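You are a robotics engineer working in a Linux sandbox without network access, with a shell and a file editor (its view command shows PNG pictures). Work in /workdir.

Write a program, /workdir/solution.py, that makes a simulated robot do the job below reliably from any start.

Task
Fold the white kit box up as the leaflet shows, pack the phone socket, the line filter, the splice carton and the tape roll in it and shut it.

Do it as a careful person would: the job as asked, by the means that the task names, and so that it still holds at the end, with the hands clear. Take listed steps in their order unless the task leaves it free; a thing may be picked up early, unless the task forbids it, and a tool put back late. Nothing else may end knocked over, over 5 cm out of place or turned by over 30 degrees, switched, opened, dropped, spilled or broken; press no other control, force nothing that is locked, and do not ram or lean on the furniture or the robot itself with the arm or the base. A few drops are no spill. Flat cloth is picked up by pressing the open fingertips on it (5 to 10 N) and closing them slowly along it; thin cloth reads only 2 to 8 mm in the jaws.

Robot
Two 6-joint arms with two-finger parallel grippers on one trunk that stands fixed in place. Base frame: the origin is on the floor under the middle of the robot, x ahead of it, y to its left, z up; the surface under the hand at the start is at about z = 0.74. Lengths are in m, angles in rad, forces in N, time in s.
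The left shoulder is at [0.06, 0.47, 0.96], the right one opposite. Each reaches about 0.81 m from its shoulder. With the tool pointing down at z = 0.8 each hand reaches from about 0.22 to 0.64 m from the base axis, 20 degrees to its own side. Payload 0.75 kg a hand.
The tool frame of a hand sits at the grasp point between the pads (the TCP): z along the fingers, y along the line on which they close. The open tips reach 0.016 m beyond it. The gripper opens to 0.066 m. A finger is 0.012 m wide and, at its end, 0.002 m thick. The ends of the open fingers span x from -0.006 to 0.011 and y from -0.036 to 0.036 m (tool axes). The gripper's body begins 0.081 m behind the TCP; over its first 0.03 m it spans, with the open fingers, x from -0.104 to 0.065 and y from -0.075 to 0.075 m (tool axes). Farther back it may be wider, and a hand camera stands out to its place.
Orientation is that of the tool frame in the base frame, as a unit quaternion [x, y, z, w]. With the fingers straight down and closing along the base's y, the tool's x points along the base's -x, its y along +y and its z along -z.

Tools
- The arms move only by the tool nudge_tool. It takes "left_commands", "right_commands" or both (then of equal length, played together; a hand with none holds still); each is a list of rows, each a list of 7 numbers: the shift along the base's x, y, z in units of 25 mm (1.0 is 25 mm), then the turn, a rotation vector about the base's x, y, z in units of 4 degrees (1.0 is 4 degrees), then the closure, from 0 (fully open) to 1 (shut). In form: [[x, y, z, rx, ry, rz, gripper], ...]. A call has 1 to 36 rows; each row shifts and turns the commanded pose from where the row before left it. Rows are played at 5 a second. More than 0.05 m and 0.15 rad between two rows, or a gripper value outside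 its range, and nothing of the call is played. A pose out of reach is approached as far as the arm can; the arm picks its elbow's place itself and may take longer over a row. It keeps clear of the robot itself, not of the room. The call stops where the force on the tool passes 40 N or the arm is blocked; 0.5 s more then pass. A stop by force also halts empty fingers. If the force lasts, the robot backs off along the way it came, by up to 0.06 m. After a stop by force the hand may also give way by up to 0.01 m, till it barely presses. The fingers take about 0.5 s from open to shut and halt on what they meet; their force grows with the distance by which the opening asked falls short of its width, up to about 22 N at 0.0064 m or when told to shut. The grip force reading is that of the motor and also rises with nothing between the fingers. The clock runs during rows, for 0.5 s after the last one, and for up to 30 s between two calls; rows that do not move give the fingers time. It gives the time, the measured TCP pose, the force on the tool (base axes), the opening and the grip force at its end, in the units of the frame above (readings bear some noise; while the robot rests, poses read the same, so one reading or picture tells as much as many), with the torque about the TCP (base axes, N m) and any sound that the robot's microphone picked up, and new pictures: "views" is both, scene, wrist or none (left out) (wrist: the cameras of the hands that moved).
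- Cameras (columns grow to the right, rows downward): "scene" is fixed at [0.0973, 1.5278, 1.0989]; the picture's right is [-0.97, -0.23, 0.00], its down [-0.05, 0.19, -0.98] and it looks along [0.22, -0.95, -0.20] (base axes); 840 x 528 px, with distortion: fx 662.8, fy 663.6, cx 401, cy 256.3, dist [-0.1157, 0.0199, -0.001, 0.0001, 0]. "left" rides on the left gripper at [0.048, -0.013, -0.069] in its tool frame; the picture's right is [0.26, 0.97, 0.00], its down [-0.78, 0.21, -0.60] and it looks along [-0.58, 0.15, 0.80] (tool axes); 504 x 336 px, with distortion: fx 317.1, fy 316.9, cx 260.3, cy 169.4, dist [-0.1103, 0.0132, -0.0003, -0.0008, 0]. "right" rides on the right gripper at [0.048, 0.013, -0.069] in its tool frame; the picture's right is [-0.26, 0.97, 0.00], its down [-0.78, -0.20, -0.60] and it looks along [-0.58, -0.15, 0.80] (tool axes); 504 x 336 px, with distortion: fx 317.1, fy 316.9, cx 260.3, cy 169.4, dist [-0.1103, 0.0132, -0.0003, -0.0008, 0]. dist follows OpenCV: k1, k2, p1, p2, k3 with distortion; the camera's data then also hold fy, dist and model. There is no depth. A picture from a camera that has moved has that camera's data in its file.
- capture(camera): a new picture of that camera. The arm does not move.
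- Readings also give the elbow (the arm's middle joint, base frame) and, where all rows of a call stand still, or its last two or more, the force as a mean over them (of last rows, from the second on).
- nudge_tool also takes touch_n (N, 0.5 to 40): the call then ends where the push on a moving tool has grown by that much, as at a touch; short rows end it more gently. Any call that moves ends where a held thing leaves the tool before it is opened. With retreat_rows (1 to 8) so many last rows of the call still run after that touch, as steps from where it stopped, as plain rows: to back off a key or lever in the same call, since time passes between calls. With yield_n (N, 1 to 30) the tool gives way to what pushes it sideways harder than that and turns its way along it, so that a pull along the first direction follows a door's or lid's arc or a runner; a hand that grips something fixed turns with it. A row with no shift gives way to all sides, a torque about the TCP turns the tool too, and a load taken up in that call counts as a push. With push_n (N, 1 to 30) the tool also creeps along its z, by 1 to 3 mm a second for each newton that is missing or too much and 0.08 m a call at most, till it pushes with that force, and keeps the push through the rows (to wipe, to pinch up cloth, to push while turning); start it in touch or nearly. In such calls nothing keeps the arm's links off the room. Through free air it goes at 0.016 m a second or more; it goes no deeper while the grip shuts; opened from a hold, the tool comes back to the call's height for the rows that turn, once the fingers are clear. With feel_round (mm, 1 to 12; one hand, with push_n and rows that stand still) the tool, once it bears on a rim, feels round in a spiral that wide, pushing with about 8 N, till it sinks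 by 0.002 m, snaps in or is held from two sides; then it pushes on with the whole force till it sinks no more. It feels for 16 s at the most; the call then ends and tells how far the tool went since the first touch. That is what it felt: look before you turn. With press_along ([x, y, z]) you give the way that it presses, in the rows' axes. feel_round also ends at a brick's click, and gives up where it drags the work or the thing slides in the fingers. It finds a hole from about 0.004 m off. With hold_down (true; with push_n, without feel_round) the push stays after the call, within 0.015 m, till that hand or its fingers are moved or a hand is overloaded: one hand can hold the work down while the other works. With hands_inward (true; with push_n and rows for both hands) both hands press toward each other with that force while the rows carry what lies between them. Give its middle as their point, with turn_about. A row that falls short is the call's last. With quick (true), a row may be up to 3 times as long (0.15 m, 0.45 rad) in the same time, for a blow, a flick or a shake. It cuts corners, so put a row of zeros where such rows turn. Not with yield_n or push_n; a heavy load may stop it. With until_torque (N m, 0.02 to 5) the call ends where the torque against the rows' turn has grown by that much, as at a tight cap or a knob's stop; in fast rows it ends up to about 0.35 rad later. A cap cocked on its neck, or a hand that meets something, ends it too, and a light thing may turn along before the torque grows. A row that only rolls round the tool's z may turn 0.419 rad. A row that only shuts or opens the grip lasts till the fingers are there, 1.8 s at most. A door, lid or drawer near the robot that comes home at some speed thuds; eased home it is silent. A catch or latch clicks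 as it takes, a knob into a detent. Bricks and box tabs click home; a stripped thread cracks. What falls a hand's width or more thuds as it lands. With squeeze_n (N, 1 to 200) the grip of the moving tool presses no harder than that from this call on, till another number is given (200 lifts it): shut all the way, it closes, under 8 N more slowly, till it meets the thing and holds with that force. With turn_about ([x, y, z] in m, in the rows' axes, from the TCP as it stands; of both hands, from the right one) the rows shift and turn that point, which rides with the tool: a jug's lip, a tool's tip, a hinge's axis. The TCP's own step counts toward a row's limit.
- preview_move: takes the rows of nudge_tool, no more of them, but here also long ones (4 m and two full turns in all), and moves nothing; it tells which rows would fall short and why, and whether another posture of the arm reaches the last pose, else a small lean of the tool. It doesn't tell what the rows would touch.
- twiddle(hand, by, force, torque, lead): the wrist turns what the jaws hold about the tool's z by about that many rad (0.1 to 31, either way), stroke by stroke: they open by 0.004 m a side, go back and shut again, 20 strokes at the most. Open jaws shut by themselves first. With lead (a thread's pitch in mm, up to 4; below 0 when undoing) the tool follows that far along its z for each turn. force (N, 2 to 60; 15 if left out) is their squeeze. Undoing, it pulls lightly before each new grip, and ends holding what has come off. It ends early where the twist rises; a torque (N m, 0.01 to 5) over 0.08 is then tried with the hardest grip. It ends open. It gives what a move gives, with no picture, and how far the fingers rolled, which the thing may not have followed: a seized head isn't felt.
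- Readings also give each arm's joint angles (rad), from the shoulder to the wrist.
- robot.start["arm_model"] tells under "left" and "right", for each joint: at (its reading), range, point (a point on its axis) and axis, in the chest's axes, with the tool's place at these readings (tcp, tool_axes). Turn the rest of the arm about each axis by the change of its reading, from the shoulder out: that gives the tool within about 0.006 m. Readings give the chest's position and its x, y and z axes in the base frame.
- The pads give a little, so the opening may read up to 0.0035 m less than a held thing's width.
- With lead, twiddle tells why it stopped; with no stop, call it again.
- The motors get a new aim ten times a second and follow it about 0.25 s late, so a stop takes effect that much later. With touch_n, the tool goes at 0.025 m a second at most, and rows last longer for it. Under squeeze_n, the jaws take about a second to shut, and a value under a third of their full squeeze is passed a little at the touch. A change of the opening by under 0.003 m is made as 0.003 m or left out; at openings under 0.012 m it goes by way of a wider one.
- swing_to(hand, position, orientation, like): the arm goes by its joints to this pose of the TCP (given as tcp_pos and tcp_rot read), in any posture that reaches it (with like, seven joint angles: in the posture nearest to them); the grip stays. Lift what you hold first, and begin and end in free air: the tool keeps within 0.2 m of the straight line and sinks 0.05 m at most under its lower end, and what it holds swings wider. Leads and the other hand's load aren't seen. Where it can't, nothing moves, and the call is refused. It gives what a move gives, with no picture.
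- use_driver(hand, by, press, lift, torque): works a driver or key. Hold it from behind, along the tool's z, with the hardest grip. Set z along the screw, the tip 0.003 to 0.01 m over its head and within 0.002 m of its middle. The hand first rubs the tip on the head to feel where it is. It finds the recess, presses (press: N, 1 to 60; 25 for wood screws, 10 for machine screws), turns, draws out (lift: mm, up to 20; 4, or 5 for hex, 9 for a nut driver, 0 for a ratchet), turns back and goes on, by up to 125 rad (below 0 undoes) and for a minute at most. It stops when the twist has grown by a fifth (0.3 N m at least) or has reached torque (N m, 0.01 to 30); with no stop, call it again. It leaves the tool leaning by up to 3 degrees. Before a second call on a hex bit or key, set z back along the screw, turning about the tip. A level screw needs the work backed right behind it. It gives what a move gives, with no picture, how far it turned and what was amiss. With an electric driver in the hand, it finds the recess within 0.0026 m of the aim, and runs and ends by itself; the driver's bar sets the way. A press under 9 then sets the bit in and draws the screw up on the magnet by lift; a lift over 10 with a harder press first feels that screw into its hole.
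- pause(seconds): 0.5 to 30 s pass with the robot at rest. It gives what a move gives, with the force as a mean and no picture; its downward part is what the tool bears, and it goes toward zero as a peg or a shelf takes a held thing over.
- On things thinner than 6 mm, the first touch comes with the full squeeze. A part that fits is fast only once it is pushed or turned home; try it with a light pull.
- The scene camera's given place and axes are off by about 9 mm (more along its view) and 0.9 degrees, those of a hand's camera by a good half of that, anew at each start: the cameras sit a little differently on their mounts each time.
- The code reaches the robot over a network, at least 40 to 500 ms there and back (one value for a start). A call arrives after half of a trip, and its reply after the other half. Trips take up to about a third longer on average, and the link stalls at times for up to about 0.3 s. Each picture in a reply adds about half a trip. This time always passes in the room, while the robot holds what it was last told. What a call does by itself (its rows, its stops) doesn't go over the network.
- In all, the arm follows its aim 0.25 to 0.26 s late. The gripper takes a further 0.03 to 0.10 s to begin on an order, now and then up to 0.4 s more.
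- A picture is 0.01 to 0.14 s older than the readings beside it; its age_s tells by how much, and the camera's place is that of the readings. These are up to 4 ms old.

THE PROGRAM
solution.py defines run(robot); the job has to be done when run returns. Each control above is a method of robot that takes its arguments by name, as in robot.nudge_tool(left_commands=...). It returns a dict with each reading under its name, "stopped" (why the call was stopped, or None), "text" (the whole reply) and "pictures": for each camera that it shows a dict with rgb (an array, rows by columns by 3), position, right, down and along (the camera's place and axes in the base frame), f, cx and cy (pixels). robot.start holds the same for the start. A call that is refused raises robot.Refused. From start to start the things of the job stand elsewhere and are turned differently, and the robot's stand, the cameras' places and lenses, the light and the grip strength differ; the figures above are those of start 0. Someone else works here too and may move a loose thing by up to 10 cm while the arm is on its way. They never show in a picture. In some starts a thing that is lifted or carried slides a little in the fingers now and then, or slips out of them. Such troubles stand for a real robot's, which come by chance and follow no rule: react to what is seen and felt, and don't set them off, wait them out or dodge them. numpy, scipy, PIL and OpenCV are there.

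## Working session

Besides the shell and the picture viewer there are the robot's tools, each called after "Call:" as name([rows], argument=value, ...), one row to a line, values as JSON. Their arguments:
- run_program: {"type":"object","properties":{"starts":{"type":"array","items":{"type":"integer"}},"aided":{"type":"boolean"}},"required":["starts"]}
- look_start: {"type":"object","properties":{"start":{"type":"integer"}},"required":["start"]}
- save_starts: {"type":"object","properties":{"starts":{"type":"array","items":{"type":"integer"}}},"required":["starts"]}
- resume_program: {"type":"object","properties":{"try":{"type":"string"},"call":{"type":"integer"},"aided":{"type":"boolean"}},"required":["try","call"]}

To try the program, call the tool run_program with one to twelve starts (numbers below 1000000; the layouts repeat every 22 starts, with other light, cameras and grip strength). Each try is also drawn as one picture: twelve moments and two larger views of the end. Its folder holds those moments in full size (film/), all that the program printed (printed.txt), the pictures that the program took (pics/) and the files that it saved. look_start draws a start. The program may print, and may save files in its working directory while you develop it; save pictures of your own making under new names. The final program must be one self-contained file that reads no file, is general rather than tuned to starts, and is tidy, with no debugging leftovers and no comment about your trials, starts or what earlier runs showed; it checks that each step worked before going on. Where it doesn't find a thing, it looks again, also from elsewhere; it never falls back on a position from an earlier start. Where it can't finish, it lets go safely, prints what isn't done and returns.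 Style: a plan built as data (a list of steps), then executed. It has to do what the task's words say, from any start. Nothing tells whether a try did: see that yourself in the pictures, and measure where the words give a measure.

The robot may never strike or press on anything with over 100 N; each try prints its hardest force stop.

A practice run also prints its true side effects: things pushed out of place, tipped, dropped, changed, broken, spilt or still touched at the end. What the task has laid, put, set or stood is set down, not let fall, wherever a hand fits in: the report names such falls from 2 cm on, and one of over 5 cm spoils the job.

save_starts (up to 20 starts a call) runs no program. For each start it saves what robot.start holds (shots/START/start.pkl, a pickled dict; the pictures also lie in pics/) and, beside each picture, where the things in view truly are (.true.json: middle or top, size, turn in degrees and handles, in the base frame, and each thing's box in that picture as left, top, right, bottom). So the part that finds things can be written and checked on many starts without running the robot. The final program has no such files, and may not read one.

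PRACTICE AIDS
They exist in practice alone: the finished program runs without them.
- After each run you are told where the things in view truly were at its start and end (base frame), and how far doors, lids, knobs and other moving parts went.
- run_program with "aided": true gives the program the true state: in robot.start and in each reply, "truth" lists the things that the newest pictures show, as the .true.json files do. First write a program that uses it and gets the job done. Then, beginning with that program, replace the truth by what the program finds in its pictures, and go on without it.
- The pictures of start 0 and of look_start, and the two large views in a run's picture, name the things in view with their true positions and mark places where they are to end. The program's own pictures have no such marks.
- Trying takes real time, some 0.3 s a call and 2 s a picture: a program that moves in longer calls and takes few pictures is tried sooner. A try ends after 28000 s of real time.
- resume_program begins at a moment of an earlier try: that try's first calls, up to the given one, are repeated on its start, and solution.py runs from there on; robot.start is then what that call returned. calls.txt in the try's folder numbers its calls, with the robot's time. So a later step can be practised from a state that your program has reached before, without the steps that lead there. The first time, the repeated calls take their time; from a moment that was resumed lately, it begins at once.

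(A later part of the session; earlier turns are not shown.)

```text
truly, at the start (base frame, m): white kit box middle [0.393, 0.123, 0.741], turned 7.0 degrees; phone socket middle [0.303, -0.152, 0.752], turned -78.0 degrees; white kit box inside top [0.393, 0.124, 0.742], turned 7.0 degrees; line filter middle [0.388, -0.164, 0.751], turned 77.0 degrees; splice carton middle [0.464, -0.142, 0.752], turned -90.0 degrees; tape roll middle [0.576, -0.137, 0.749], turned -141.0 degrees; white kit box inner wall middle [0.415, -0.052, 0.741], turned to -0.0 degrees (shut 90.0, open 0.0); white kit box left side middle [0.277, 0.109, 0.741], turned to 0.0 degrees (shut 90.0, open 0.0); white kit box wall top middle [0.412, -0.025, 0.741], turned to -0.0 degrees (shut 90.0, open 0.0); white kit box front wall middle [0.408, 0.003, 0.741], turned to -0.0 degrees (shut 90.0, open 0.0); white kit box left front ear middle [0.292, -0.012, 0.741], turned to -0.0 degrees (shut 90.0, open 0.0); white kit box back wall middle [0.378, 0.243, 0.741], turned to -0.0 degrees (shut 90.0, open 0.0); white kit box left back ear middle [0.262, 0.228, 0.741], turned to 0.0 degrees (shut 90.0, open 0.0); white kit box right side middle [0.509, 0.138, 0.741], turned to 0.0 degrees (shut 90.0, open 0.0); white kit box right front ear middle [0.524, 0.017, 0.741], turned to -0.0 degrees (shut 90.0, open 0.0); white kit box right back ear middle [0.494, 0.257, 0.741], turned to 0.0 degrees (shut 90.0, open 0.0)
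truly, at the end (base frame, m): white kit box back wall middle [0.384, 0.235, 0.767], turned to 88.0 degrees (shut 90.0, open 0.0); white kit box lid middle [0.385, 0.145, 0.791], turned to 93.5 degrees (shut 90.0, open 0.0); white kit box left lid wing middle [0.297, 0.141, 0.77], turned to 89.7 degrees (shut 90.0, open 0.0); white kit box left side middle [0.294, 0.139, 0.767], turned to 90.6 degrees (shut 90.0, open 0.0); white kit box right lid wing middle [0.47, 0.143, 0.77], turned to 96.9 degrees (shut 90.0, open 0.0); white kit box right side middle [0.475, 0.141, 0.767], turned to 91.3 degrees (shut 90.0, open 0.0); white kit box wall top middle [0.386, 0.047, 0.793], turned to 92.2 degrees (shut 90.0, open 0.0); white kit box lid flap middle [0.386, 0.053, 0.766], turned to 86.5 degrees (shut 90.0, open 0.0); white kit box inner wall middle [0.386, 0.05, 0.767], turned to 87.0 degrees (shut 90.0, open 0.0); white kit box front wall middle [0.386, 0.045, 0.767], turned to 89.5 degrees (shut 90.0, open 0.0)
truly, parts that move: white kit box inner wall turns from 90 (shut) to 0 (open) degrees: -0 at the start, -0.2 to 106.9 on the way, 87 at the end; white kit box left side turns from 90 (shut) to 0 (open) degrees: 0 at the start, 0 to 147 on the way, 90.6 at the end; white kit box wall top turns from 90 (shut) to 0 (open) degrees: -0 at the start, -0.1 to 101.2 on the way, 92.2 at the end; white kit box front wall turns from 90 (shut) to 0 (open) degrees: -0 at the start, -0.1 to 93.3 on the way, 89.5 at the end; white kit box left front ear turns from 90 (shut) to 0 (open) degrees: -0 at the start, -19.3 to 135.2 on the way, 89.6 at the end; white kit box back wall turns from 90 (shut) to 0 (open) degrees: -0 at the start, -2.3 to 90.5 on the way, 88 at the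 end; white kit box left back ear turns from 90 (shut) to 0 (open) degrees: 0 at the start, -19.3 to 141.1 on the way, 89.5 at the end; white kit box right side turns from 90 (shut) to 0 (open) degrees: 0 at the start, 0 to 145.7 on the way, 91.3 at the end
The box is folded, packed and shut.

start 687: the program ran to its end; ended at 1899 s after 651 calls; force stops 1, the hardest at 40 N; side effects: none; picture: runs/074_start687/film.png
truly, at the start (base frame, m): white kit box middle [0.453, 0.145, 0.741], turned 34.0 degrees; phone socket middle [0.323, -0.105, 0.752], turned -93.0 degrees; white kit box inside top [0.453, 0.146, 0.742], turned 34.0 degrees; line filter middle [0.395, -0.134, 0.751], turned -83.0 degrees; splice carton middle [0.553, -0.152, 0.752], turned 166.0 degrees; tape roll middle [0.647, -0.081, 0.749], turned -137.0 degrees; white kit box left back ear middle [0.289, 0.178, 0.741], turned to 0.0 degrees (shut 90.0, open 0.0); white kit box left side middle [0.357, 0.079, 0.741], turned to 0.0 degrees (shut 90.0, open 0.0); white kit box back wall middle [0.385, 0.244, 0.741], turned to -0.0 degrees (shut 90.0, open 0.0); white kit box left lid wing middle [0.227, 0.283, 0.741], turned to 0.0 degrees (shut 90.0, open 0.0); white kit box left front ear middle [0.426, -0.021, 0.741], turned to -0.0 degrees (shut 90.0, open 0.0); white kit box lid middle [0.319, 0.341, 0.741], turned to 0.0 degrees (shut 90.0, open 0.0); white kit box front wall middle [0.522, 0.045, 0.741], turned to -0.0 degrees (shut 90.0, open 0.0); white kit box right back ear middle [0.482, 0.31, 0.741], turned to 0.0 degrees (shut 90.0, open 0.0); white kit box right side middle [0.55, 0.211, 0.741], turned to 0.0 degrees (shut 90.0, open 0.0); white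 kit box wall top middle [0.538, 0.022, 0.741], turned to -0.0 degrees (shut 90.0, open 0.0)
truly, at the end (base frame, m): white kit box inside top [0.388, 0.136, 0.742], turned 0.0 degrees; white kit box back wall middle [0.389, 0.23, 0.767], turned to 87.8 degrees (shut 90.0, open 0.0); white kit box lid middle [0.388, 0.14, 0.79], turned to 93.9 degrees (shut 90.0, open 0.0); white kit box left lid wing middle [0.301, 0.137, 0.769], turned to 89.7 degrees (shut 90.0, open 0.0); white kit box left side middle [0.298, 0.135, 0.767], turned to 91.0 degrees (shut 90.0, open 0.0); white kit box right lid wing middle [0.475, 0.137, 0.769], turned to 91.5 degrees (shut 90.0, open 0.0); white kit box right side middle [0.479, 0.135, 0.767], turned to 90.9 degrees (shut 90.0, open 0.0); white kit box wall top middle [0.388, 0.042, 0.793], turned to 90.8 degrees (shut 90.0, open 0.0); white kit box lid flap middle [0.388, 0.049, 0.766], turned to 86.0 degrees (shut 90.0, open 0.0); white kit box inner wall middle [0.388, 0.045, 0.767], turned to 88.4 degrees (shut 90.0, open 0.0); white kit box front wall middle [0.388, 0.04, 0.767], turned to 89.5 degrees (shut 90.0, open 0.0)
truly, parts that move: white kit box left back ear turns from 90 (shut) to 0 (open) degrees: 0 at the start, -20.7 to 143.2 on the way, 89.5 at the end; white kit box left side turns from 90 (shut) to 0 (open) degrees: 0 at the start, 0 to 147.3 on the way, 91 at the end; white kit box back wall turns from 90 (shut) to 0 (open) degrees: -0 at the start, -1 to 90.5 on the way, 87.8 at the end; white kit box left lid wing turns from 90 (shut) to 0 (open) degrees: 0 at the start, 0 to 172 on the way, 89.7 at the end; white kit box left front ear turns from 90 (shut) to 0 (open) degrees: -0 at the start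, -20.8 to 136 on the way, 89.6 at the end; white kit box lid turns from 90 (shut) to 0 (open) degrees: 0 at the start, -1.7 to 93.9 on the way, 93.9 at the end; white kit box front wall turns from 90 (shut) to 0 (open) degrees: -0 at the start, -0.1 to 94.3 on the way, 89.5 at the end; white kit box right back ear turns from 90 (shut) to 0 (open) degrees: 0 at the start, -14.4 to 141.2 on the way, 89.5 at the end
inner wall rolled and its tabs home: a move was stopped: stopped in row 2 (left hand): the force on the tool passed its limit at 40 N (the readings are from after the stop); the commanded pose is now the measured one
splice carton packed: the splice carton is no longer under the hand
The box is folded, packed and shut.

start 688: the program ran to its end; ended at 1579 s after 583 calls; force stops 0; side effects: none; picture: runs/074_start688/film.png
truly, at the start (base frame, m): white kit box middle [0.453, 0.129, 0.741], turned 18.0 degrees; phone socket middle [0.299, -0.13, 0.752], turned 124.0 degrees; white kit box inside top [0.452, 0.13, 0.742], turned 18.0 degrees; line filter middle [0.373, -0.137, 0.751], turned -89.0 degrees; splice carton middle [0.46, -0.155, 0.752], turned 2.0 degrees; tape roll middle [0.632, -0.13, 0.749], turned 70.0 degrees; white kit box left front ear middle [0.38, -0.023, 0.741], turned to -0.0 degrees (shut 90.0, open 0.0); white kit box inner wall middle [0.508, -0.039, 0.741], turned to -0.0 degrees (shut 90.0, open 0.0); white kit box left side middle [0.341, 0.092, 0.741], turned to 0.0 degrees (shut 90.0, open 0.0); white kit box wall top middle [0.499, -0.013, 0.741], turned to -0.0 degrees (shut 90.0, open 0.0); white kit box left back ear middle [0.304, 0.206, 0.741], turned to 0.0 degrees (shut 90.0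, open 0.0); white kit box front wall middle [0.49, 0.014, 0.741], turned to -0.0 degrees (shut 90.0, open 0.0); white kit box back wall middle [0.415, 0.243, 0.741], turned to -0.0 degrees (shut 90.0, open 0.0); white kit box left lid wing middle [0.274, 0.324, 0.741], turned to 0.0 degrees (shut 90.0, open 0.0); white kit box right front ear middle [0.602, 0.05, 0.741], turned to -0.0 degrees (shut 90.0, open 0.0); white kit box lid middle [0.378, 0.354, 0.741], turned to 0.0 degrees (shut 90.0, open 0.0)
truly, at the end (base frame, m): white kit box middle [0.383, 0.127, 0.741], turned -1.0 degrees; white kit box back wall middle [0.385, 0.223, 0.767], turned to 87.8 degrees (shut 90.0, open 0.0); white kit box lid middle [0.383, 0.133, 0.79], turned to 94.1 degrees (shut 90.0, open 0.0); white kit box left lid wing middle [0.295, 0.131, 0.769], turned to 89.6 degrees (shut 90.0, open 0.0); white kit box left side middle [0.292, 0.129, 0.767], turned to 91.0 degrees (shut 90.0, open 0.0); white kit box right lid wing middle [0.469, 0.128, 0.769], turned to 92.6 degrees (shut 90.0, open 0.0); white kit box right side middle [0.473, 0.125, 0.767], turned to 90.9 degrees (shut 90.0, open 0.0); white kit box wall top middle [0.381, 0.035, 0.793], turned to 87.6 degrees (shut 90.0, open 0.0); white kit box lid flap middle [0.381, 0.041, 0.765], turned to 85.8 degrees (shut 90.0, open 0.0); white kit box inner wall middle [0.381, 0.038, 0.768], turned to 91.6 degrees (shut 90.0, open 0.0); white kit box front wall middle [0.381, 0.032, 0.767], turned to 89.5 degrees (shut 90.0, open 0.0)
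truly, parts that move: white kit box left front ear turns from 90 (shut) to 0 (open) degrees: -0 at the start, -13.5 to 135 on the way, 89.6 at the end; white kit box inner wall turns from 90 (shut) to 0 (open) degrees: -0 at the start, -0.1 to 107 on the way, 91.6 at the end; white kit box left side turns from 90 (shut) to 0 (open) degrees: 0 at the start, 0 to 144.4 on the way, 91 at the end; white kit box wall top turns from 90 (shut) to 0 (open) degrees: -0 at the start, -0.1 to 100.9 on the way, 87.6 at the end; white kit box left back ear turns from 90 (shut) to 0 (open) degrees: 0 at the start, -13.5 to 142.6 on the way, 89.5 at the end; white kit box front wall turns from 90 (shut) to 0 (open) degrees: -0 at the start, -0.1 to 93.3 on the way, 89.5 at the end; white kit box back wall turns from 90 (shut) to 0 (open) degrees: -0 at the start, -1.4 to 90.5 on the way, 87.8 at the end; white kit box left lid wing turns from 90 (shut) to 0 (open) degrees: 0 at the start, 0 to 172 on the way, 89.6 at the end
The box is folded, packed and shut.

start 689: the program ran to its end; ended at 1935 s after 657 calls; force stops 1, the hardest at 40 N; side effects: none; picture: runs/074_start689/film.png
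truly, at the start (base frame, m): white kit box middle [0.514, 0.222, 0.741], turned -15.0 degrees; phone socket middle [0.405, -0.055, 0.752], turned -1.0 degrees; white kit box inside top [0.514, 0.223, 0.742], turned -15.0 degrees; line filter middle [0.351, 0.026, 0.751], turned -33.0 degrees; splice carton middle [0.514, -0.051, 0.752], turned -98.0 degrees; tape roll middle [0.598, -0.104, 0.749], turned 145.0 degrees; white kit box left front ear middle [0.369, 0.136, 0.741], turned to 0.0 degrees (shut 90.0, open 0.0); white kit box left side middle [0.401, 0.253, 0.741], turned to -0.0 degrees (shut 90.0, open 0.0); white kit box inner wall middle [0.467, 0.051, 0.741], turned to -0.0 degrees (shut 90.0, open 0.0); white kit box wall top middle [0.474, 0.078, 0.741], turned to -0.0 degrees (shut 90.0, open 0.0); white kit box front wall middle [0.482, 0.106, 0.741], turned to 0.0 degrees (shut 90.0, open 0.0); white kit box left back ear middle [0.433, 0.369, 0.741], turned to -0.0 degrees (shut 90.0, open 0.0)
truly, at the end (base frame, m): white kit box inside top [0.385, 0.131, 0.742], turned 0.0 degrees; white kit box back wall middle [0.385, 0.225, 0.767], turned to 88.3 degrees (shut 90.0, open 0.0); white kit box lid middle [0.385, 0.135, 0.79], turned to 93.6 degrees (shut 90.0, open 0.0); white kit box left lid wing middle [0.297, 0.132, 0.769], turned to 89.5 degrees (shut 90.0, open 0.0); white kit box left side middle [0.294, 0.13, 0.767], turned to 91.0 degrees (shut 90.0, open 0.0); white kit box right lid wing middle [0.471, 0.131, 0.769], turned to 93.9 degrees (shut 90.0, open 0.0); white kit box right side middle [0.475, 0.129, 0.767], turned to 90.6 degrees (shut 90.0, open 0.0); white kit box wall top middle [0.384, 0.037, 0.793], turned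 to 90.9 degrees (shut 90.0, open 0.0)
truly, parts that move: white kit box left front ear turns from 90 (shut) to 0 (open) degrees: 0 at the start, -25.4 to 135.7 on the way, 89.6 at the end; white kit box left side turns from 90 (shut) to 0 (open) degrees: -0 at the start, -0 to 149.3 on the way, 91 at the end; white kit box inner wall turns from 90 (shut) to 0 (open) degrees: -0 at the start, -0.2 to 106.7 on the way, 88.3 at the end; white kit box wall top turns from 90 (shut) to 0 (open) degrees: -0 at the start, -0.2 to 105.2 on the way, 90.9 at the end; white kit box front wall turns from 90 (shut) to 0 (open) degrees: 0 at the start, -0.1 to 93.7 on the way, 89.5 at the end; white kit box left back ear turns from 90 (shut) to 0 (open) degrees: -0 at the start, -25.4 to 142.1 on the way, 89.6 at the end; white kit box right front ear turns from 90 (shut) to 0 (open) degrees: 0 at the start, -10.3 to 137.5 on the way, 89.6 at the end; white kit box right side turns from 90 (shut) to 0 (open) degrees: -0 at the start, -0 to 143.2 on the way, 90.6 at the end
The box is folded, packed and shut.

start 690: the program ran to its end; ended at 1587 s after 550 calls; force stops 0; side effects: none; picture: runs/074_start690/film.png
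truly, at the start (base frame, m): white kit box middle [0.468, 0.29, 0.741], turned -3.0 degrees; phone socket middle [0.363, -0.011, 0.752], turned -46.0 degrees; white kit box inside top [0.468, 0.291, 0.742], turned -3.0 degrees; line filter middle [0.476, -0.036, 0.751], turned 80.0 degrees; splice carton middle [0.377, -0.099, 0.752], turned -19.0 degrees; tape roll middle [0.56, -0.002, 0.749], turned -177.0 degrees; white kit box left side middle [0.351, 0.295, 0.741], turned to -0.0 degrees (shut 90.0, open 0.0); white kit box left front ear middle [0.346, 0.174, 0.741], turned to 0.0 degrees (shut 90.0, open 0.0); white kit box front wall middle [0.463, 0.169, 0.741], turned to 0.0 degrees (shut 90.0, open 0.0); white kit box wall top middle [0.462, 0.141, 0.741], turned to -0.0 degrees (shut 90.0, open 0.0); white kit box inner wall middle [0.46, 0.113, 0.741], turned to -0.0 degrees (shut 90.0, open 0.0); white kit box left back ear middle [0.357, 0.415, 0.741], turned to -0.0 degrees (shut 90.0, open 0.0); white kit box back wall middle [0.474, 0.41, 0.741], turned to -0.1 degrees (shut 90.0, open 0.0); white kit box right side middle [0.585, 0.285, 0.741], turned to -0.0 degrees (shut 90.0, open 0.0); white kit box right front ear middle [0.579, 0.163, 0.741], turned to 0.0 degrees (shut 90.0, open 0.0); white kit box left lid wing middle [0.371, 0.536, 0.741], turned to 0.0 degrees (shut 90.0, open 0.0)
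truly, at the end (base frame, m): white kit box back wall middle [0.382, 0.212, 0.767], turned to 87.8 degrees (shut 90.0, open 0.0); white kit box lid middle [0.383, 0.122, 0.79], turned to 94.1 degrees (shut 90.0, open 0.0); white kit box left side middle [0.292, 0.116, 0.767], turned to 91.0 degrees (shut 90.0, open 0.0); white kit box right lid wing middle [0.467, 0.12, 0.769], turned to 98.2 degrees (shut 90.0, open 0.0); white kit box right side middle [0.474, 0.117, 0.767], turned to 90.5 degrees (shut 90.0, open 0.0); white kit box wall top middle [0.384, 0.024, 0.793], turned to 95.6 degrees (shut 90.0, open 0.0)
truly, parts that move: white kit box left side turns from 90 (shut) to 0 (open) degrees: -0 at the start, -0 to 146.3 on the way, 91 at the end; white kit box left front ear turns from 90 (shut) to 0 (open) degrees: 0 at the start, -20.5 to 133.9 on the way, 89.6 at the end; white kit box front wall turns from 90 (shut) to 0 (open) degrees: 0 at the start, -0.1 to 94.5 on the way, 89.5 at the end; white kit box wall top turns from 90 (shut) to 0 (open) degrees: -0 at the start, -0.1 to 102.1 on the way, 95.6 at the end; white kit box inner wall turns from 90 (shut) to 0 (open) degrees: -0 at the start, -0.2 to 105.2 on the way, 83.6 at the end; white kit box left back ear turns from 90 (shut) to 0 (open) degrees: -0 at the start, -20.4 to 140.9 on the way, 89.5 at the end; white kit box back wall turns from 90 (shut) to 0 (open) degrees: -0.1 at the start, -4 to 90.5 on the way, 87.8 at the end; white kit box right side turns from 90 (shut) to 0 (open) degrees: -0 at the start, -0 to 146.4 on the way, 90.5 at the end
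The box is folded, packed and shut.

start 691: the program ran to its end; ended at 1814 s after 585 calls; force stops 0; side effects: none; picture: runs/074_start691/film.png
truly, at the start (base frame, m): white kit box middle [0.454, 0.086, 0.741], turned 3.0 degrees; phone socket middle [0.317, -0.18, 0.752], turned 90.0 degrees; white kit box inside top [0.454, 0.088, 0.742], turned 3.0 degrees; line filter middle [0.4, -0.197, 0.751], turned -24.0 degrees; splice carton middle [0.52, -0.182, 0.752], turned -10.0 degrees; tape roll middle [0.672, -0.186, 0.749], turned -132.0 degrees; white kit box left side middle [0.338, 0.08, 0.741], turned to 0.0 degrees (shut 90.0, open 0.0); white kit box left front ear middle [0.345, -0.041, 0.741], turned to -0.0 degrees (shut 90.0, open 0.0); white kit box front wall middle [0.461, -0.034, 0.741], turned to -0.0 degrees (shut 90.0, open 0.0); white kit box inner wall middle [0.464, -0.09, 0.741], turned to -0.0 degrees (shut 90.0, open 0.0); white kit box left back ear middle [0.331, 0.2, 0.741], turned to 0.0 degrees (shut 90.0, open 0.0); white kit box wall top middle [0.463, -0.062, 0.741], turned to -0.0 degrees (shut 90.0, open 0.0); white kit box back wall middle [0.448, 0.207, 0.741], turned to -0.0 degrees (shut 90.0, open 0.0); white kit box right side middle [0.571, 0.093, 0.741], turned to 0.0 degrees (shut 90.0, open 0.0); white kit box right front ear middle [0.578, -0.028, 0.741], turned to -0.0 degrees (shut 90.0, open 0.0); white kit box right back ear middle [0.564, 0.213, 0.741], turned to 0.0 degrees (shut 90.0, open 0.0)
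truly, at the end (base frame, m): white kit box inside top [0.384, 0.125, 0.742], turned -1.0 degrees; white kit box back wall middle [0.386, 0.219, 0.767], turned to 88.5 degrees (shut 90.0, open 0.0); white kit box lid middle [0.384, 0.128, 0.791], turned to 92.9 degrees (shut 90.0, open 0.0); white kit box left lid wing middle [0.297, 0.127, 0.77], turned to 90.2 degrees (shut 90.0, open 0.0); white kit box left side middle [0.293, 0.125, 0.767], turned to 89.9 degrees (shut 90.0, open 0.0); white kit box right lid wing middle [0.469, 0.123, 0.77], turned to 97.9 degrees (shut 90.0, open 0.0); white kit box right side middle [0.475, 0.122, 0.767], turned to 89.7 degrees (shut 90.0, open 0.0); white kit box wall top middle [0.382, 0.031, 0.793], turned to 96.2 degrees (shut 90.0, open 0.0)
truly, parts that move: white kit box left side turns from 90 (shut) to 0 (open) degrees: 0 at the start, 0 to 139.7 on the way, 89.9 at the end; white kit box left front ear turns from 90 (shut) to 0 (open) degrees: -0 at the start, -5.7 to 137 on the way, 89.6 at the end; white kit box front wall turns from 90 (shut) to 0 (open) degrees: -0 at the start, -0.2 to 92.6 on the way, 89.5 at the end; white kit box inner wall turns from 90 (shut) to 0 (open) degrees: -0 at the start, -0.4 to 106.2 on the way, 82.9 at the end; white kit box left back ear turns from 90 (shut) to 0 (open) degrees: 0 at the start, -12.6 to 137.4 on the way, 89.5 at the end; white kit box wall top turns from 90 (shut) to 0 (open) degrees: -0 at the start, -0.1 to 101.6 on the way, 96.2 at the end; white kit box back wall turns from 90 (shut) to 0 (open) degrees: -0 at the start, -1 to 90.5 on the way, 88.5 at the end; white kit box right side turns from 90 (shut) to 0 (open) degrees: 0 at the start, 0 to 142.2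 on the way, 89.7 at the end
line filter packed: the line filter is no longer under the hand
The box is folded, packed and shut.

start 692: the program ran to its end; ended at 2342 s after 706 calls; force stops 2, the hardest at 40 N; side effects: none; picture: runs/074_start692/film.png
truly, at the start (base frame, m): white kit box middle [0.467, 0.276, 0.741], turned -24.0 degrees; phone socket middle [0.385, -0.071, 0.752], turned 0.0 degrees; white kit box inside top [0.467, 0.277, 0.742], turned -24.0 degrees; line filter middle [0.298, 0.017, 0.751], turned 160.0 degrees; splice carton middle [0.576, -0.058, 0.752], turned -45.0 degrees; tape roll middle [0.487, -0.157, 0.749], turned 109.0 degrees; white kit box front wall middle [0.418, 0.166, 0.741], turned to 0.0 degrees (shut 90.0, open 0.0); white kit box wall top middle [0.407, 0.14, 0.741], turned to -0.0 degrees (shut 90.0, open 0.0); white kit box left front ear middle [0.311, 0.212, 0.741], turned to 0.0 degrees (shut 90.0, open 0.0); white kit box inner wall middle [0.396, 0.114, 0.741], turned to -0.0 degrees (shut 90.0, open 0.0); white kit box left side middle [0.36, 0.323, 0.741], turned to -0.0 degrees (shut 90.0, open 0.0); white kit box right front ear middle [0.525, 0.118, 0.741], turned to 0.0 degrees (shut 90.0, open 0.0); white kit box right side middle [0.574, 0.229, 0.741], turned to -0.0 degrees (shut 90.0, open 0.0); white kit box back wall middle [0.516, 0.387, 0.741], turned to -0.1 degrees (shut 90.0, open 0.0); white kit box left back ear middle [0.408, 0.433, 0.741], turned to -0.0 degrees (shut 90.0, open 0.0); white kit box right back ear middle [0.622, 0.339, 0.741], turned to -0.0 degrees (shut 90.0, open 0.0)
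truly, at the end (base frame, m): white kit box middle [0.389, 0.143, 0.741], turned 0.0 degrees; phone socket middle [0.367, 0.64, 0.752], turned 0.0 degrees; white kit box inside top [0.389, 0.145, 0.742], turned 0.0 degrees; line filter middle [0.463, 0.672, 0.751], turned 150.0 degrees; splice carton middle [0.576, -0.058, 0.752], turned -45.0 degrees; tape roll middle [0.487, -0.157, 0.749], turned 109.0 degrees; white kit box left lid wing middle [0.301, 0.384, 0.762], turned to 92.5 degrees (shut 90.0, open 0.0); white kit box lid flap middle [0.387, 0.48, 0.762], turned to 69.2 degrees (shut 90.0, open 0.0); white kit box lid middle [0.387, 0.381, 0.741], turned to -0.1 degrees (shut 90.0, open 0.0); white kit box left back ear middle [0.29, 0.263, 0.766], turned to -0.7 degrees (shut 90.0, open 0.0); white kit box right lid wing middle [0.475, 0.386, 0.762], turned to 90.4 degrees (shut 90.0, open 0.0); white kit box back wall middle [0.388, 0.264, 0.741], turned to 0.1 degrees (shut 90.0, open 0.0); white kit box right back ear middle [0.486, 0.264, 0.766], turned to -0.7 degrees (shut 90.0, open 0.0); white kit box left side middle [0.291, 0.143, 0.766], turned to 75.1 degrees (shut 90.0, open 0.0); white kit box right side middle [0.486, 0.144, 0.766], turned to 74.9 degrees (shut 90.0, open 0.0); white kit box inner wall middle [0.389, 0.032, 0.808], turned to 25.4 degrees (shut 90.0, open 0.0)
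truly, parts that move: white kit box front wall turns from 90 (shut) to 0 (open) degrees: 0 at the start, -0.1 to 95.1 on the way, 52.3 at the end; white kit box wall top turns from 90 (shut) to 0 (open) degrees: -0 at the start, -0.1 to 94.9 on the way, 47.2 at the end; white kit box left front ear turns from 90 (shut) to 0 (open) degrees: 0 at the start, -9.4 to 135.8 on the way, 76.9 at the end; white kit box inner wall turns from 90 (shut) to 0 (open) degrees: -0 at the start, -0.1 to 50.5 on the way, 25.4 at the end; white kit box left side turns from 90 (shut) to 0 (open) degrees: -0 at the start, -0 to 141.8 on the way, 75.1 at the end; white kit box right front ear turns from 90 (shut) to 0 (open) degrees: 0 at the start, -11.8 to 136.7 on the way, 76.7 at the end; white kit box right side turns from 90 (shut) to 0 (open) degrees: -0 at the start, -0 to 144 on the way, 74.9 at the end; white kit box back wall turns from 90 (shut) to 0 (open) degrees: -0.1 at the start, -0.7 to 0.4 on the way, 0.1 at the end
left side up: a move was stopped: stopped in row 2 (left hand): the force on the tool passed its limit at 40 N (the readings are from after the stop); the commanded pose is now the measured one
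inner wall rolled and its tabs home: the inner wall sits on the ears
inner wall rolled and its tabs home: the inner wall sits on the ears
inner wall rolled and its tabs home: the inner wall sits on the ears
inner wall rolled and its tabs home: the inner wall sits on the ears
inner wall rolled and its tabs home: the inner wall sits on the ears
inner wall rolled and its tabs home: the inner wall sits on the ears
inner wall rolled and its tabs home: the inner wall sits on the ears
inner wall rolled and its tabs home: the inner wall sits on the ears
Not done: inner wall rolled and its tabs home; back ears in; back wall and lid up; phone socket packed; line filter packed; splice carton packed; tape roll packed; all four seen in the box; lid still up; lid shut

start 693: the program ran to its end; ended at 1996 s after 643 calls; force stops 1, the hardest at 44 N; side effects: none; picture: runs/074_start693/film.png
truly, at the start (base frame, m): white kit box middle [0.419, 0.178, 0.741], turned 7.0 degrees; phone socket middle [0.296, -0.093, 0.752], turned -42.0 degrees; white kit box inside top [0.419, 0.18, 0.742], turned 7.0 degrees; line filter middle [0.399, -0.159, 0.751], turned -90.0 degrees; splice carton middle [0.618, -0.147, 0.752], turned -51.0 degrees; tape roll middle [0.528, -0.165, 0.749], turned 165.0 degrees; white kit box front wall middle [0.434, 0.059, 0.741], turned to 0.0 degrees (shut 90.0, open 0.0); white kit box left side middle [0.303, 0.164, 0.741], turned to -0.0 degrees (shut 90.0, open 0.0); white kit box wall top middle [0.437, 0.03, 0.741], turned to -0.0 degrees (shut 90.0, open 0.0); white kit box left front ear middle [0.318, 0.044, 0.741], turned to 0.0 degrees (shut 90.0, open 0.0); white kit box inner wall middle [0.441,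 0.003, 0.741], turned to -0.0 degrees (shut 90.0, open 0.0); white kit box right side middle [0.536, 0.192, 0.741], turned to -0.0 degrees (shut 90.0, open 0.0); white kit box back wall middle [0.405, 0.298, 0.741], turned to -0.1 degrees (shut 90.0, open 0.0); white kit box right front ear middle [0.55, 0.072, 0.741], turned to 0.0 degrees (shut 90.0, open 0.0); white kit box left back ear middle [0.289, 0.284, 0.741], turned to -0.0 degrees (shut 90.0, open 0.0); white kit box right back ear middle [0.521, 0.311, 0.741], turned to -0.0 degrees (shut 90.0, open 0.0)
truly, at the end (base frame, m): white kit box back wall middle [0.384, 0.208, 0.767], turned to 88.0 degrees (shut 90.0, open 0.0); white kit box lid middle [0.382, 0.118, 0.79], turned to 93.9 degrees (shut 90.0, open 0.0); white kit box left lid wing middle [0.294, 0.118, 0.769], turned to 89.5 degrees (shut 90.0, open 0.0); white kit box left side middle [0.291, 0.116, 0.767], turned to 90.8 degrees (shut 90.0, open 0.0); white kit box right lid wing middle [0.468, 0.113, 0.769], turned to 92.8 degrees (shut 90.0, open 0.0); white kit box right side middle [0.472, 0.11, 0.767], turned to 90.7 degrees (shut 90.0, open 0.0); kit box leaflet middle [0.69, 0.274, 0.873], turned -93.0 degrees; white kit box wall top middle [0.379, 0.02, 0.793], turned to 95.9 degrees (shut 90.0, open 0.0)
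truly, parts that move: white kit box front wall turns from 90 (shut) to 0 (open) degrees: 0 at the start, -0.1 to 94 on the way, 89.5 at the end; white kit box left side turns from 90 (shut) to 0 (open) degrees: -0 at the start, -0 to 147.2 on the way, 90.8 at the end; white kit box wall top turns from 90 (shut) to 0 (open) degrees: -0 at the start, -0.1 to 101.5 on the way, 95.9 at the end; white kit box left front ear turns from 90 (shut) to 0 (open) degrees: 0 at the start, -21.6 to 136.8 on the way, 89.6 at the end; white kit box inner wall turns from 90 (shut) to 0 (open) degrees: -0 at the start, -0.2 to 106.5 on the way, 83.2 at the end; white kit box right side turns from 90 (shut) to 0 (open) degrees: -0 at the start, -0 to 143.3 on the way, 90.7 at the end; white kit box back wall turns from 90 (shut) to 0 (open) degrees: -0.1 at the start, -3.9 to 90.5 on the way, 88 at the end; white kit box right front ear turns from 90 (shut) to 0 (open) degrees: 0 at the start, -10.4 to 136.7 on the way, 89.6 at the end
left wing up: a move was stopped: stopped in row 6 (left hand): the force on the tool passed its limit at 44 N (the readings are from after the stop); the commanded pose is now the measured one
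The box is folded, packed and shut.
```

```bash
cd /workdir; cmp solution.py old/solution_073.py && echo same; ls runs | tail -14; cat runs/074_start685/printed.txt; echo; cat runs/074_start692/printed.txt; ls runs/074_start685 runs/074_start685/film; wc -l solution.py src/[a-m]_*.py; cat src/g_plan.py
```

```text
same
072_start681
072_start682
072_start683
074_start672
074_start684
074_start685
074_start686
074_start687
074_start688
074_start689
074_start690
074_start691
074_start692
074_start693
Not done: back wall and lid up; phone socket packed; line filter packed; splice carton packed; tape roll packed; all four seen in the box; lid still up; lid shut

left side up: a move was stopped: stopped in row 2 (left hand): the force on the tool passed its limit at 40 N (the readings are from after the stop); the commanded pose is now the measured one
inner wall rolled and its tabs home: the inner wall sits on the ears
inner wall rolled and its tabs home: the inner wall sits on the ears
inner wall rolled and its tabs home: the inner wall sits on the ears
inner wall rolled and its tabs home: the inner wall sits on the ears
inner wall rolled and its tabs home: the inner wall sits on the ears
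inner wall rolled and its tabs home: the inner wall sits on the ears
inner wall rolled and its tabs home: the inner wall sits on the ears
inner wall rolled and its tabs home: the inner wall sits on the ears
Not done: inner wall rolled and its tabs home; back ears in; back wall and lid up; phone socket packed; line filter packed; splice carton packed; tape roll packed; all four seen in the box; lid still up; lid shut
runs/074_start685:
calls.txt
film
film.png
pics
printed.txt
solution.py

runs/074_start685/film:
00_0s.png
01_50s.png
02_105s.png
03_173s.png
04_277s.png
05_393s.png
06_608s.png
07_801s.png
08_994s.png
09_1230s.png
10_1440s.png
11_1721s.png
  2155 solution.py
   385 src/a_motion.py
   658 src/b_vision.py
   247 src/c_setup.py
   234 src/d_strokes.py
   301 src/e_fold.py
   273 src/f_pack.py
    57 src/g_plan.py
  4310 total


# ---------------------------------------------------------------- the plan

# A step's function checks whether its goal is reached and returns True if so; else it makes one attempt.
Step = namedtuple("Step", "goal work arguments attempts", defaults=((), 5))

PLAN = [
    Step("blank found and left hand calibrated", calibrate, ("left", 13), 3),
    Step("way clear for the blank", make_room, (), 14),
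    Step("left side up", crease, ("left side", 62, 146, None), 24),
    Step("blank in the middle", bring_to, (CREASING_PLACE,)),
    Step("right hand calibrated", calibrate, ("right", 8), 3),
    Step("things found", all_found, (), 2),
    Step("room to fold", make_room, (), 14),
    Step("right side up", crease, ("right side", 75, 152), 24),
    Step("left side upright", crease, ("left side", 75, 152), 8),
    Step("left wing up", crease, ("left lid wing", 90.5, 178), 24),
    Step("right wing up", crease, ("right lid wing", 90.5, 175), 24),
    Step("flap up", crease, ("lid flap", 63, 129), 24),
    Step("inner wall's edge raised", crease, ("inner wall", 6.5, 0), 20),
    Step("box in both hands' reach", bring_to, (FOLDING_PLACE,)),
    Step("right front ear in", front_ear_in, ("right",)),
    Step("left front ear in", front_ear_in, ("left",)),
    Step("front wall up", front_wall_up, (), 12),
    Step("inner wall creased", inner_wall_creased),
    Step("inner wall rolled and its tabs home", inner_wall_rolled, (), 8),
    Step("back ears in", back_ears_in),
    Step("back wall and lid up", back_wall_up),
    *[Step(f"{name} packed", pack, (name,), 14) for name in SIZES],
    Step("all four seen in the box", all_packed, (), 8),
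    Step("lid still up", lid_still_up),
    Step("lid shut", lid_shut, (), 7),
]


def reach(job, step):
    """Work at a step till its own check finds it done. Returns whether it did."""
    job.troubles = 0
    for job.attempt in range(step.attempts):
        try:
            if step.work(job, *step.arguments):
                return True
        except Trouble as trouble:
            print(f"{step.goal}: {trouble}")
            job.troubles += 1
            job.withdraw()
    return False


def run(robot):
    job = Job(robot)
    steps = list(PLAN)
    while steps and reach(job, steps[0]):
        steps.pop(0)
    job.withdraw()
    print("Not done: " + "; ".join(step.goal for step in steps) if steps else "The box is folded, packed and shut.")
```

```bash
cd /workdir; cat src/e_fold.py
```

```text
# ---------------------------------------------------------------- folding

def in_reach(job):
    """Whether the box lies where both hands reach it; if not, it is slid back there."""
    return bring_to(job, FOLDING_PLACE, ROUGHLY)


def holding_floor(job, x=0):
    return holding(job, job.left, [x, 65, .5], 35, 16)


def holding_front_wall(job):
    return holding(job, job.right, [0, -90.5, 52], 45, 17, 56)


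def fold_ear(job, arm, side, end):
    """One finger sweeps the ear round. A back ear is then pressed against its side wall, so that it stays in."""
    rig, frame, ear = job.rig, job.box.frame, f"{side} {end} ear"
    s, e, height = -SIDE[side], (1 if end == "back" else -1), 30
    slant = height / np.tan(np.radians(job.box.angles[f"{side} side"]))

    def at(R, inward, beyond, width, up=0):
        tips = [s * (91 + slant - inward + width / 2), e * (92.1 + beyond), height + up]
        return Via(frame @ placed(tips, R), width)
    splay = 30 * np.tan(np.radians(max(0, -job.box.angles[ear])))
    sweep = [(-24 - splay, 26, 8), (8, 32, 40), (26, 22, 52), (36, 2, 52), (36, -16, 52), (30, -28, 46)]
    ways = [(22, 8), (32, 8), (40, 8), (42, 12), (48, 16)]
    hand = lambda lean, roll: leaning(arm.side * EX, roll * s * arm.side, -lean)
    lean, roll = arm.easiest(ways, lambda way: [at(hand(*way), *point).pose for point in sweep])
    R, gap = hand(lean, roll), 7 + .35 * roll
    rig.travel(arm, at(R, *sweep[0], 60).pose, 8, squeeze_n=FULL_SQUEEZE)
    job.touch(ear, between=(-40, 104))
    rig.move(arm, at(R, *sweep[0]), Via())
    rig.move(arm, *[at(R, *point) for point in sweep[1:]], step=9)
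    if end == "back":
        rig.move(arm, at(R, slant + gap - 2, -28, gap)._replace(rows=6), Via(rows=2), at(R, *sweep[-1])._replace(rows=4))
    rig.move(arm, at(R, 36, -10, 52), at(R, 36, 22, 52), at(R, 36, 22, 52, 60), step=14)
    job.assume({ear: 90, f"{side} side": 91} if end == "back" else {ear: 70})


def front_ear_in(job, side):
    """The left hand holds the floor so near the side wall that one finger keeps the wall from tipping inward."""
    if job.angle(f"{side} front ear") > 55:
        return True
    if not in_reach(job):
        return False
    wall_top = 91 + 52 * cosd(min(job.angle(f"{side} side") + 1, 86))
    with holding_floor(job, (46 - wall_top) * SIDE[side]) as arm:
        fold_ear(job, arm, side, "front")


def back_ears_in(job):
    sides = [side for side in ("right", "left") if job.angle(f"{side} back ear") < 80]
    if not sides:
        return True
    if not in_reach(job):
        return False
    with holding_front_wall(job) as arm:
        for side in sides:
            fold_ear(job, arm, side, "back")


def across_front(job, arm, x, path):
    """Waypoints in front of the box from (roll, opening, y, z of the outer fingertip), with the hand turned as suits the arm."""
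    def vias(way):
        result = []
        for roll, width, y, z in path:
            R = leaning(EY, roll, way[0] * np.interp(roll, [10, 42], [1, 0]))
            tips = np.array([x, y, z]) + R[:, 1] * width / 2
            result.append(Via(job.box.frame @ placed(tips, flipped(R) if way[1] else R), width))
        return result
    ways = [(pitch, flip) for pitch in (0, -12, -16, -20, -28) for flip in (False, True)]
    return vias(arm.easiest(ways, lambda way: [via.pose for via in vias(way)], ample=.09))


def scoop(job, arm, path):
    """Slide a finger under the inner wall's raised edge, then follow this path there and back."""
    rig = job.rig
    above, before, *stroke = across_front(job, arm, 0, [(36, 34, -213, 70), (36, 34, -213, 4.4), (36, 34, -213, 2.4),
                                                        (36, 34, -192, 2.4), (36, 34, -183, 11), *path, (36, 60, -215, 50)])
    rig.travel(arm, above.pose, above.width, squeeze_n=FULL_SQUEEZE)
    job.touch("front wall", "wall top", between=(-4, 86))
    rig.move(arm, before, Via())
    rig.settle(arm)
    rig.move(arm, *stroke[:3], step=6)
    rig.move(arm, *stroke[3:-3], Via(), step=9)
    rig.move(arm, *stroke[-3:])


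def front_wall_up(job):
    if job.angle("front wall") > 14:
        return True
    if crease(job, "inner wall", 5, 0) and in_reach(job):
        with holding_floor(job) as arm:
            scoop(job, arm, [(36, 50, -165, 24), (36, 62, -145, 48), (36, 66, -123, 62), (36, 66, -145, 50), (36, 66, -185, 46)])
            job.assume({"front wall": 26})


def inner_wall_creased(job):
    """With the front wall pinned down, the inner wall is bent over. Pushed near its foot, it bends at the first of its two creases."""
    if job.angle("wall top") > 45:
        return True
    if not in_reach(job):
        return False
    with holding(job, job.left, [0, -113, .5], 50, 18, 8) as arm:
        scoop(job, arm, [(44, 44, -170, 8), (46, 46, -158, 10), (46, 46, -152, 17), (46, 44, -145, 24), (47, 40, -136, 28),
                         (48, 36, -127, 26), (44, 50, -160, 34), (40, 60, -200, 42)])
        job.assume({"front wall": 9, "wall top": 60})


def roll_inner_wall(job, arm):
    """The outer finger raises the front wall and backs it; the inner one rocks the inner wall over the ears and down.

    The ears stand proud till the sides are upright, so in every other rock the inner finger bears on the wall's top.
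    """
    move = partial(job.rig.move, arm, step=7, spin=.07)
    stages = dict(
        above=[(45, 66, -205, 45)],
        under=[(45, 66, -175, 12), (45, 66, -158, 3.5), (45, 66, -138, 3.5), (45, 66, -132, 12),
               (46, 66, -128, 27), (52, 66, -119, 36), (58, 66, -106, 39)],
        upright=[(60, 66, -92, 41)],
        narrow=[(60, 46, -92, 41)],
        level=[(40, 45, -93, 41), (26, 41, -94, 40), (12, 35, -95.5, 40)],
        ease=[(30, 42, -96, 40), (58, 48, -96, 40), (58, 66, -97, 40), (58, 66, -105, 39)],
        bear=[(58, 30, -94, 41), (54, 19, -95, 40), (48, 17, -95, 39), (30, 24, -95.5, 39), (12, 35, -95.5, 40)],
        down=[(10, 33, -96, 33), (8, 26, -96, 24), (4, 23, -96, 13), (0, 22, -97, 7)])
    vias = iter(across_front(job, arm, -10, sum(stages.values(), [])))
    stages = {name: [next(vias) for _ in path] for name, path in stages.items()}
    stages["bear"] = [via._replace(force=-EZ * force, rows=5) for via, force in zip(stages["bear"], (0, 0, 11, 3, 0))]
    stages["bear"].insert(3, Via(rows=2))
    job.rig.travel(arm, stages["above"][0].pose, OPEN, squeeze_n=FULL_SQUEEZE)
    job.assume({"front wall": 50, "wall top": 75})
    for name in ("left side", "right side", "left front ear", "right front ear"):
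        job.touch(name, between=(68, 92))
        job.assume({name: 80})
    for rock in range(6):
        for name in ("ease" if rock else "under", "upright", "narrow", "bear" if rock % 2 else "level"):
            move(*stages[name], Via())
        if rock and arm.miss()[2] < 7.5:
            break
    move(*stages["down"][:2], Via())
    if arm.miss()[2] > 22:
        raise Trouble("the inner wall sits on the ears")
    move(*stages["down"][2:], Via())


def click_tabs(job, arm, low):
    """Pinch the double wall shut at its foot, ease the grip so that the tabs drop into their slots, and press them home from above."""
    rig, inward = job.rig, job.box.frame[:3, 1]
    for squeeze in (6, 9, 12):
        rig.move(arm, Via(low, 0, rows=5), Via(rows=3), squeeze_n=FULL_SQUEEZE)
        wall = carry(arm.true_pose(), TIP) - carry(low, TIP)
        rig.move(arm, Via(width=5.4, rows=2), Via(force=-EZ * 10, rows=2), Via(rows=4))
        rig.move(arm, Via(width=11, force=EZ * 0, rows=4), Via(rows=1))
        rig.move(arm, Via(width=0, rows=3), Via(rows=4), Via(force=-EZ * 12, rows=2), Via(rows=3), squeeze_n=squeeze)
        shut = arm.opening < 7.2
        rig.move(arm, Via(width=12, rows=4), Via(force=EZ * 0, rows=1))
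        if shut:
            break
    above = pose(inward * (wall @ inward) + EZ * 62) @ low
    rig.move(arm, Via(width=24, rows=2), above, Via(), squeeze_n=FULL_SQUEEZE)
    rig.settle(arm, 3.5, 3)
    for offset in (3.2, 4.7, 1.7):
        if rig.clicks < 2:
            T = pose(inward * offset - EZ * 15) @ above
            rig.move(arm, Via(width=2, rows=3), pose(EZ * 7) @ T, Via())
            rig.settle(arm, .8)
            rig.move(arm, Via(T, rows=1), Via(force=-EZ * 21, rows=5), Via(rows=3), may_stop=True)
            rig.move(arm, Via(force=EZ * 0, rows=2), above)


def front_wall_stands(job):
    """Whether the bench shows just in front of the box, where a wall that has sprung back would hang."""
    strip = carry(job.box.frame, [(x, y, 40) for x in range(-60, 61, 4) for y in range(-130, -111, 3)])
    picture = job.view(job.left, strip.mean(0), 10, 270, lambda T: 3 * T[2, 2])
    pixels = picture.project(strip)
    card = sample(picture.card, pixels)[in_sight(picture, pixels)]
    return (card < .5).sum() > .7 * len(card) + 10 or job.angle("front wall") > 80


def inner_wall_rolled(job):
    """The wall is home when both tabs have clicked and it still stands with the hands off."""
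    if job.rig.clicks >= 2:
        if front_wall_stands(job):
            job.unsure = {}
            job.assume({**ROLLED, "left side": 89.5, "right side": 89.5})
            return True
        job.rig.clicks = 0
    if bring_to(job, FOLDING_PLACE, CLOSELY if job.troubles else ROUGHLY):
        with holding_floor(job) as arm:
            job.touch("front wall", "wall top", between=(-4, 180))
            if job.box.angles["front wall"] < 80:
                roll_inner_wall(job, arm)
            else:
                above, astride = across_front(job, arm, -10, [(0, 34, -109, 80), (0, 34, -107, 7)])
                job.rig.travel(arm, above.pose, above.width, squeeze_n=FULL_SQUEEZE)
                job.rig.move(arm, astride, Via())
            click_tabs(job, arm, placed(carry(job.box.frame, [-10, -92.5, 7]), arm.true_pose(arm.aim)[:3, :3]))


def lid_rise(box):
    """The angle at which the lid's far end stands over the back wall's foot."""
    return box.angles["back wall"] + .78 * box.angles["lid"]


def touch_lid(job):
    job.touch("back wall", between=(-2, 70))
    job.touch("lid", between=(-20, 30))


def back_wall_up(job):
    """Pinch a wing and take the lid up till the back wall stands. Let go, the wall stays a little raised."""
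    if job.angle("back wall") > 12 and lid_rise(job.box) > 8:
        return True
    if not in_reach(job):
        return False
    rig, box = job.rig, job.box
    with holding_front_wall(job) as arm:
        def at(wall, lid, up=0):
            T = box.but(angles={"back wall": wall, "lid": lid}).placements()["lid"]
            lean = np.interp(wall + lid, [0, 14, 92], [28, 20, -48])
            return placed(carry(T, [-87.5, 212, 26 + up]), box.frame[:3, :3] @ pitched(arm, lean))
        resting = box.angles["back wall"], box.angles["lid"]
        rig.travel(arm, at(*resting, 70), 40, squeeze_n=FULL_SQUEEZE)
        touch_lid(job)
        rig.move(arm, at(*resting), Via(), Via(width=12, rows=3))
        rig.move(arm, Via(width=0, rows=3), Via(rows=5), squeeze_n=4)
        rising = [at(wall, np.interp(wall, [0, 20, 90], [0, 6, 10])) for wall in range(14, 85, 10)]
        rig.move(arm, *rising, Via(), step=14)
        rig.move(arm, *rising[:0:-1], at(24, 0), Via(), step=14)
        rig.move(arm, Via(width=40, rows=3), at(24, 0, 65), squeeze_n=FULL_SQUEEZE)
        job.assume({"back wall": 19})


def lid_still_up(job):
    touch_lid(job)
    return back_wall_up(job)


def on_outside(box, panel, along, lid, flap=0):
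    """A point on the lid's or the flap's outer face (box axes) when the back wall stands, and the face's inward normal."""
    T = inv(box.frame) @ box.but(angles={"back wall": 90, "lid": lid, "lid flap": flap}).placements()[panel]
    return carry(T, [0, PANELS[panel].hinge + along, -CARD]), T[:3, 2]


def lid_shut(job):
    """The left hand raises the lid, lowers it with one finger and backs the box with the other. The right tucks the flap in."""
    if job.angle("back wall", "lid") > 150 and job.box.points()[:, 2].max() < CARD_TOP + 59:
        return True
    if not (back_wall_up(job) and in_reach(job)):
        return False
    rig, box, arm, helper = job.rig, job.box, job.left, job.right
    rest, R = min(lid_rise(box), 70), pitched(helper, 45)
    arc = lambda radius, angle: ([0, 94.6 + radius * cosd(angle), max(radius * sind(angle), 6)], 48, 4)
    on_lid = lambda along, lid, roll, width: (on_outside(box, "lid", along, lid)[0], roll, width)
    backing = lambda dy, dz=0: box.frame @ corner([0, -96.1 + dy, 38 + dz], R, -1)

    def hooked(lid):
        point = on_outside(box, "lid", 62, lid)[0]
        return point, np.degrees(np.arctan2(point[2] - 43, 96.2 - point[1])), np.hypot(point[2] - 43, 96.2 - point[1]) - 1

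    def behind(way, point, roll, width):
        hand = leaning(-EY, roll, way[0])
        tips = np.array(point) - hand[:, 1] * (width / 2 + 1) + EZ * abs(sind(way[0])) * TIP_WIDTH / 2
        return Via(box.frame @ placed(tips, flipped(hand) if way[1] else hand), min(width, OPEN))

    def on_flap(along, lid, flap):
        point, normal = on_outside(box, "lid flap", along, lid, flap)
        return box.frame @ corner(point, R, np.clip(10 * R[:, 0] @ normal, -1, 1))
    raising = [arc(300, rest + 12), arc(275, rest - 8), arc(215, rest - 7),
               *[arc(np.interp(a, [20, 84], [208, 188]), a) for a in np.linspace(rest, 85, 8)],
               ([0, 104, 88], 48, 10), ([0, 96, 60], 48, 20)]
    lowering = [on_lid(8, 4, 48, 24), on_lid(24, 17, 48, 40), on_lid(28, 32, 46, 54), on_lid(34, 46, 44, 64),
                on_lid(48, 54, 42, 66), hooked(61), hooked(70)]
    ways = [(pitch, flip) for pitch in (0, 12, -12, 20, -20) for flip in (False, True)]
    way = arm.easiest(ways, lambda way: [behind(way, *point).pose for point in raising + lowering + [hooked(92)]])
    rig.travel(arm, behind(way, *raising[0]).pose, 4, squeeze_n=FULL_SQUEEZE)
    rig.travel(helper, backing(-25, 60), 56, squeeze_n=FULL_SQUEEZE)
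    job.touch("back wall", "lid")
    rig.move(helper, backing(-15), backing(0), Via())
    rig.move(arm, *[behind(way, *point) for point in raising[1:-2]])
    rig.move(arm, *[behind(way, *point) for point in raising[-2:]], step=14)
    rig.move(arm, *[behind(way, *point) for point in lowering], Via(), step=7)
    if norm(arm.miss()) > 15:
        raise Trouble("a wing sits on its side wall")
    rig.settle(arm)
    inward = box.frame[:3, 1] * 2
    rig.move(helper, backing(-38, 10), backing(-40, 70), on_flap(31, 70, 42), on_flap(31, 70, 55))
    pushing = [Via(on_flap(30, 70, angle), force=inward, rows=2) for angle in (70, 85, 100, 115)]
    rig.play({helper: helper.path(pushing + [Via(rows=2)]), arm: arm.path([Via(force=-inward, rows=4)])})
    rig.play({arm: arm.path([behind(way, *hooked(81))._replace(rows=6), Via(rows=2)]),
              helper: helper.path([Via(on_flap(24, 78, 110), rows=6)])})
    T = helper.true_pose(helper.aim)
    rig.play({helper: helper.path([Via(pose([0, -15, 6]) @ T, force=EZ * 0, rows=2), pose([0, -80, 60]) @ T]),
              arm: arm.path([Via(force=EZ * 0, rows=2)])})
    rig.move(arm, behind(way, *hooked(91))._replace(rows=5), Via(force=-EZ * 4, rows=2), Via(rows=3))
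    T = arm.true_pose(arm.aim)
    rig.move(arm, Via(pose([0, 6, 5]) @ T, force=EZ * 0, rows=2), pose([0, 12, 120]) @ T)
    job.assume({"back wall": 89, "lid": 92, "lid flap": 88})
```

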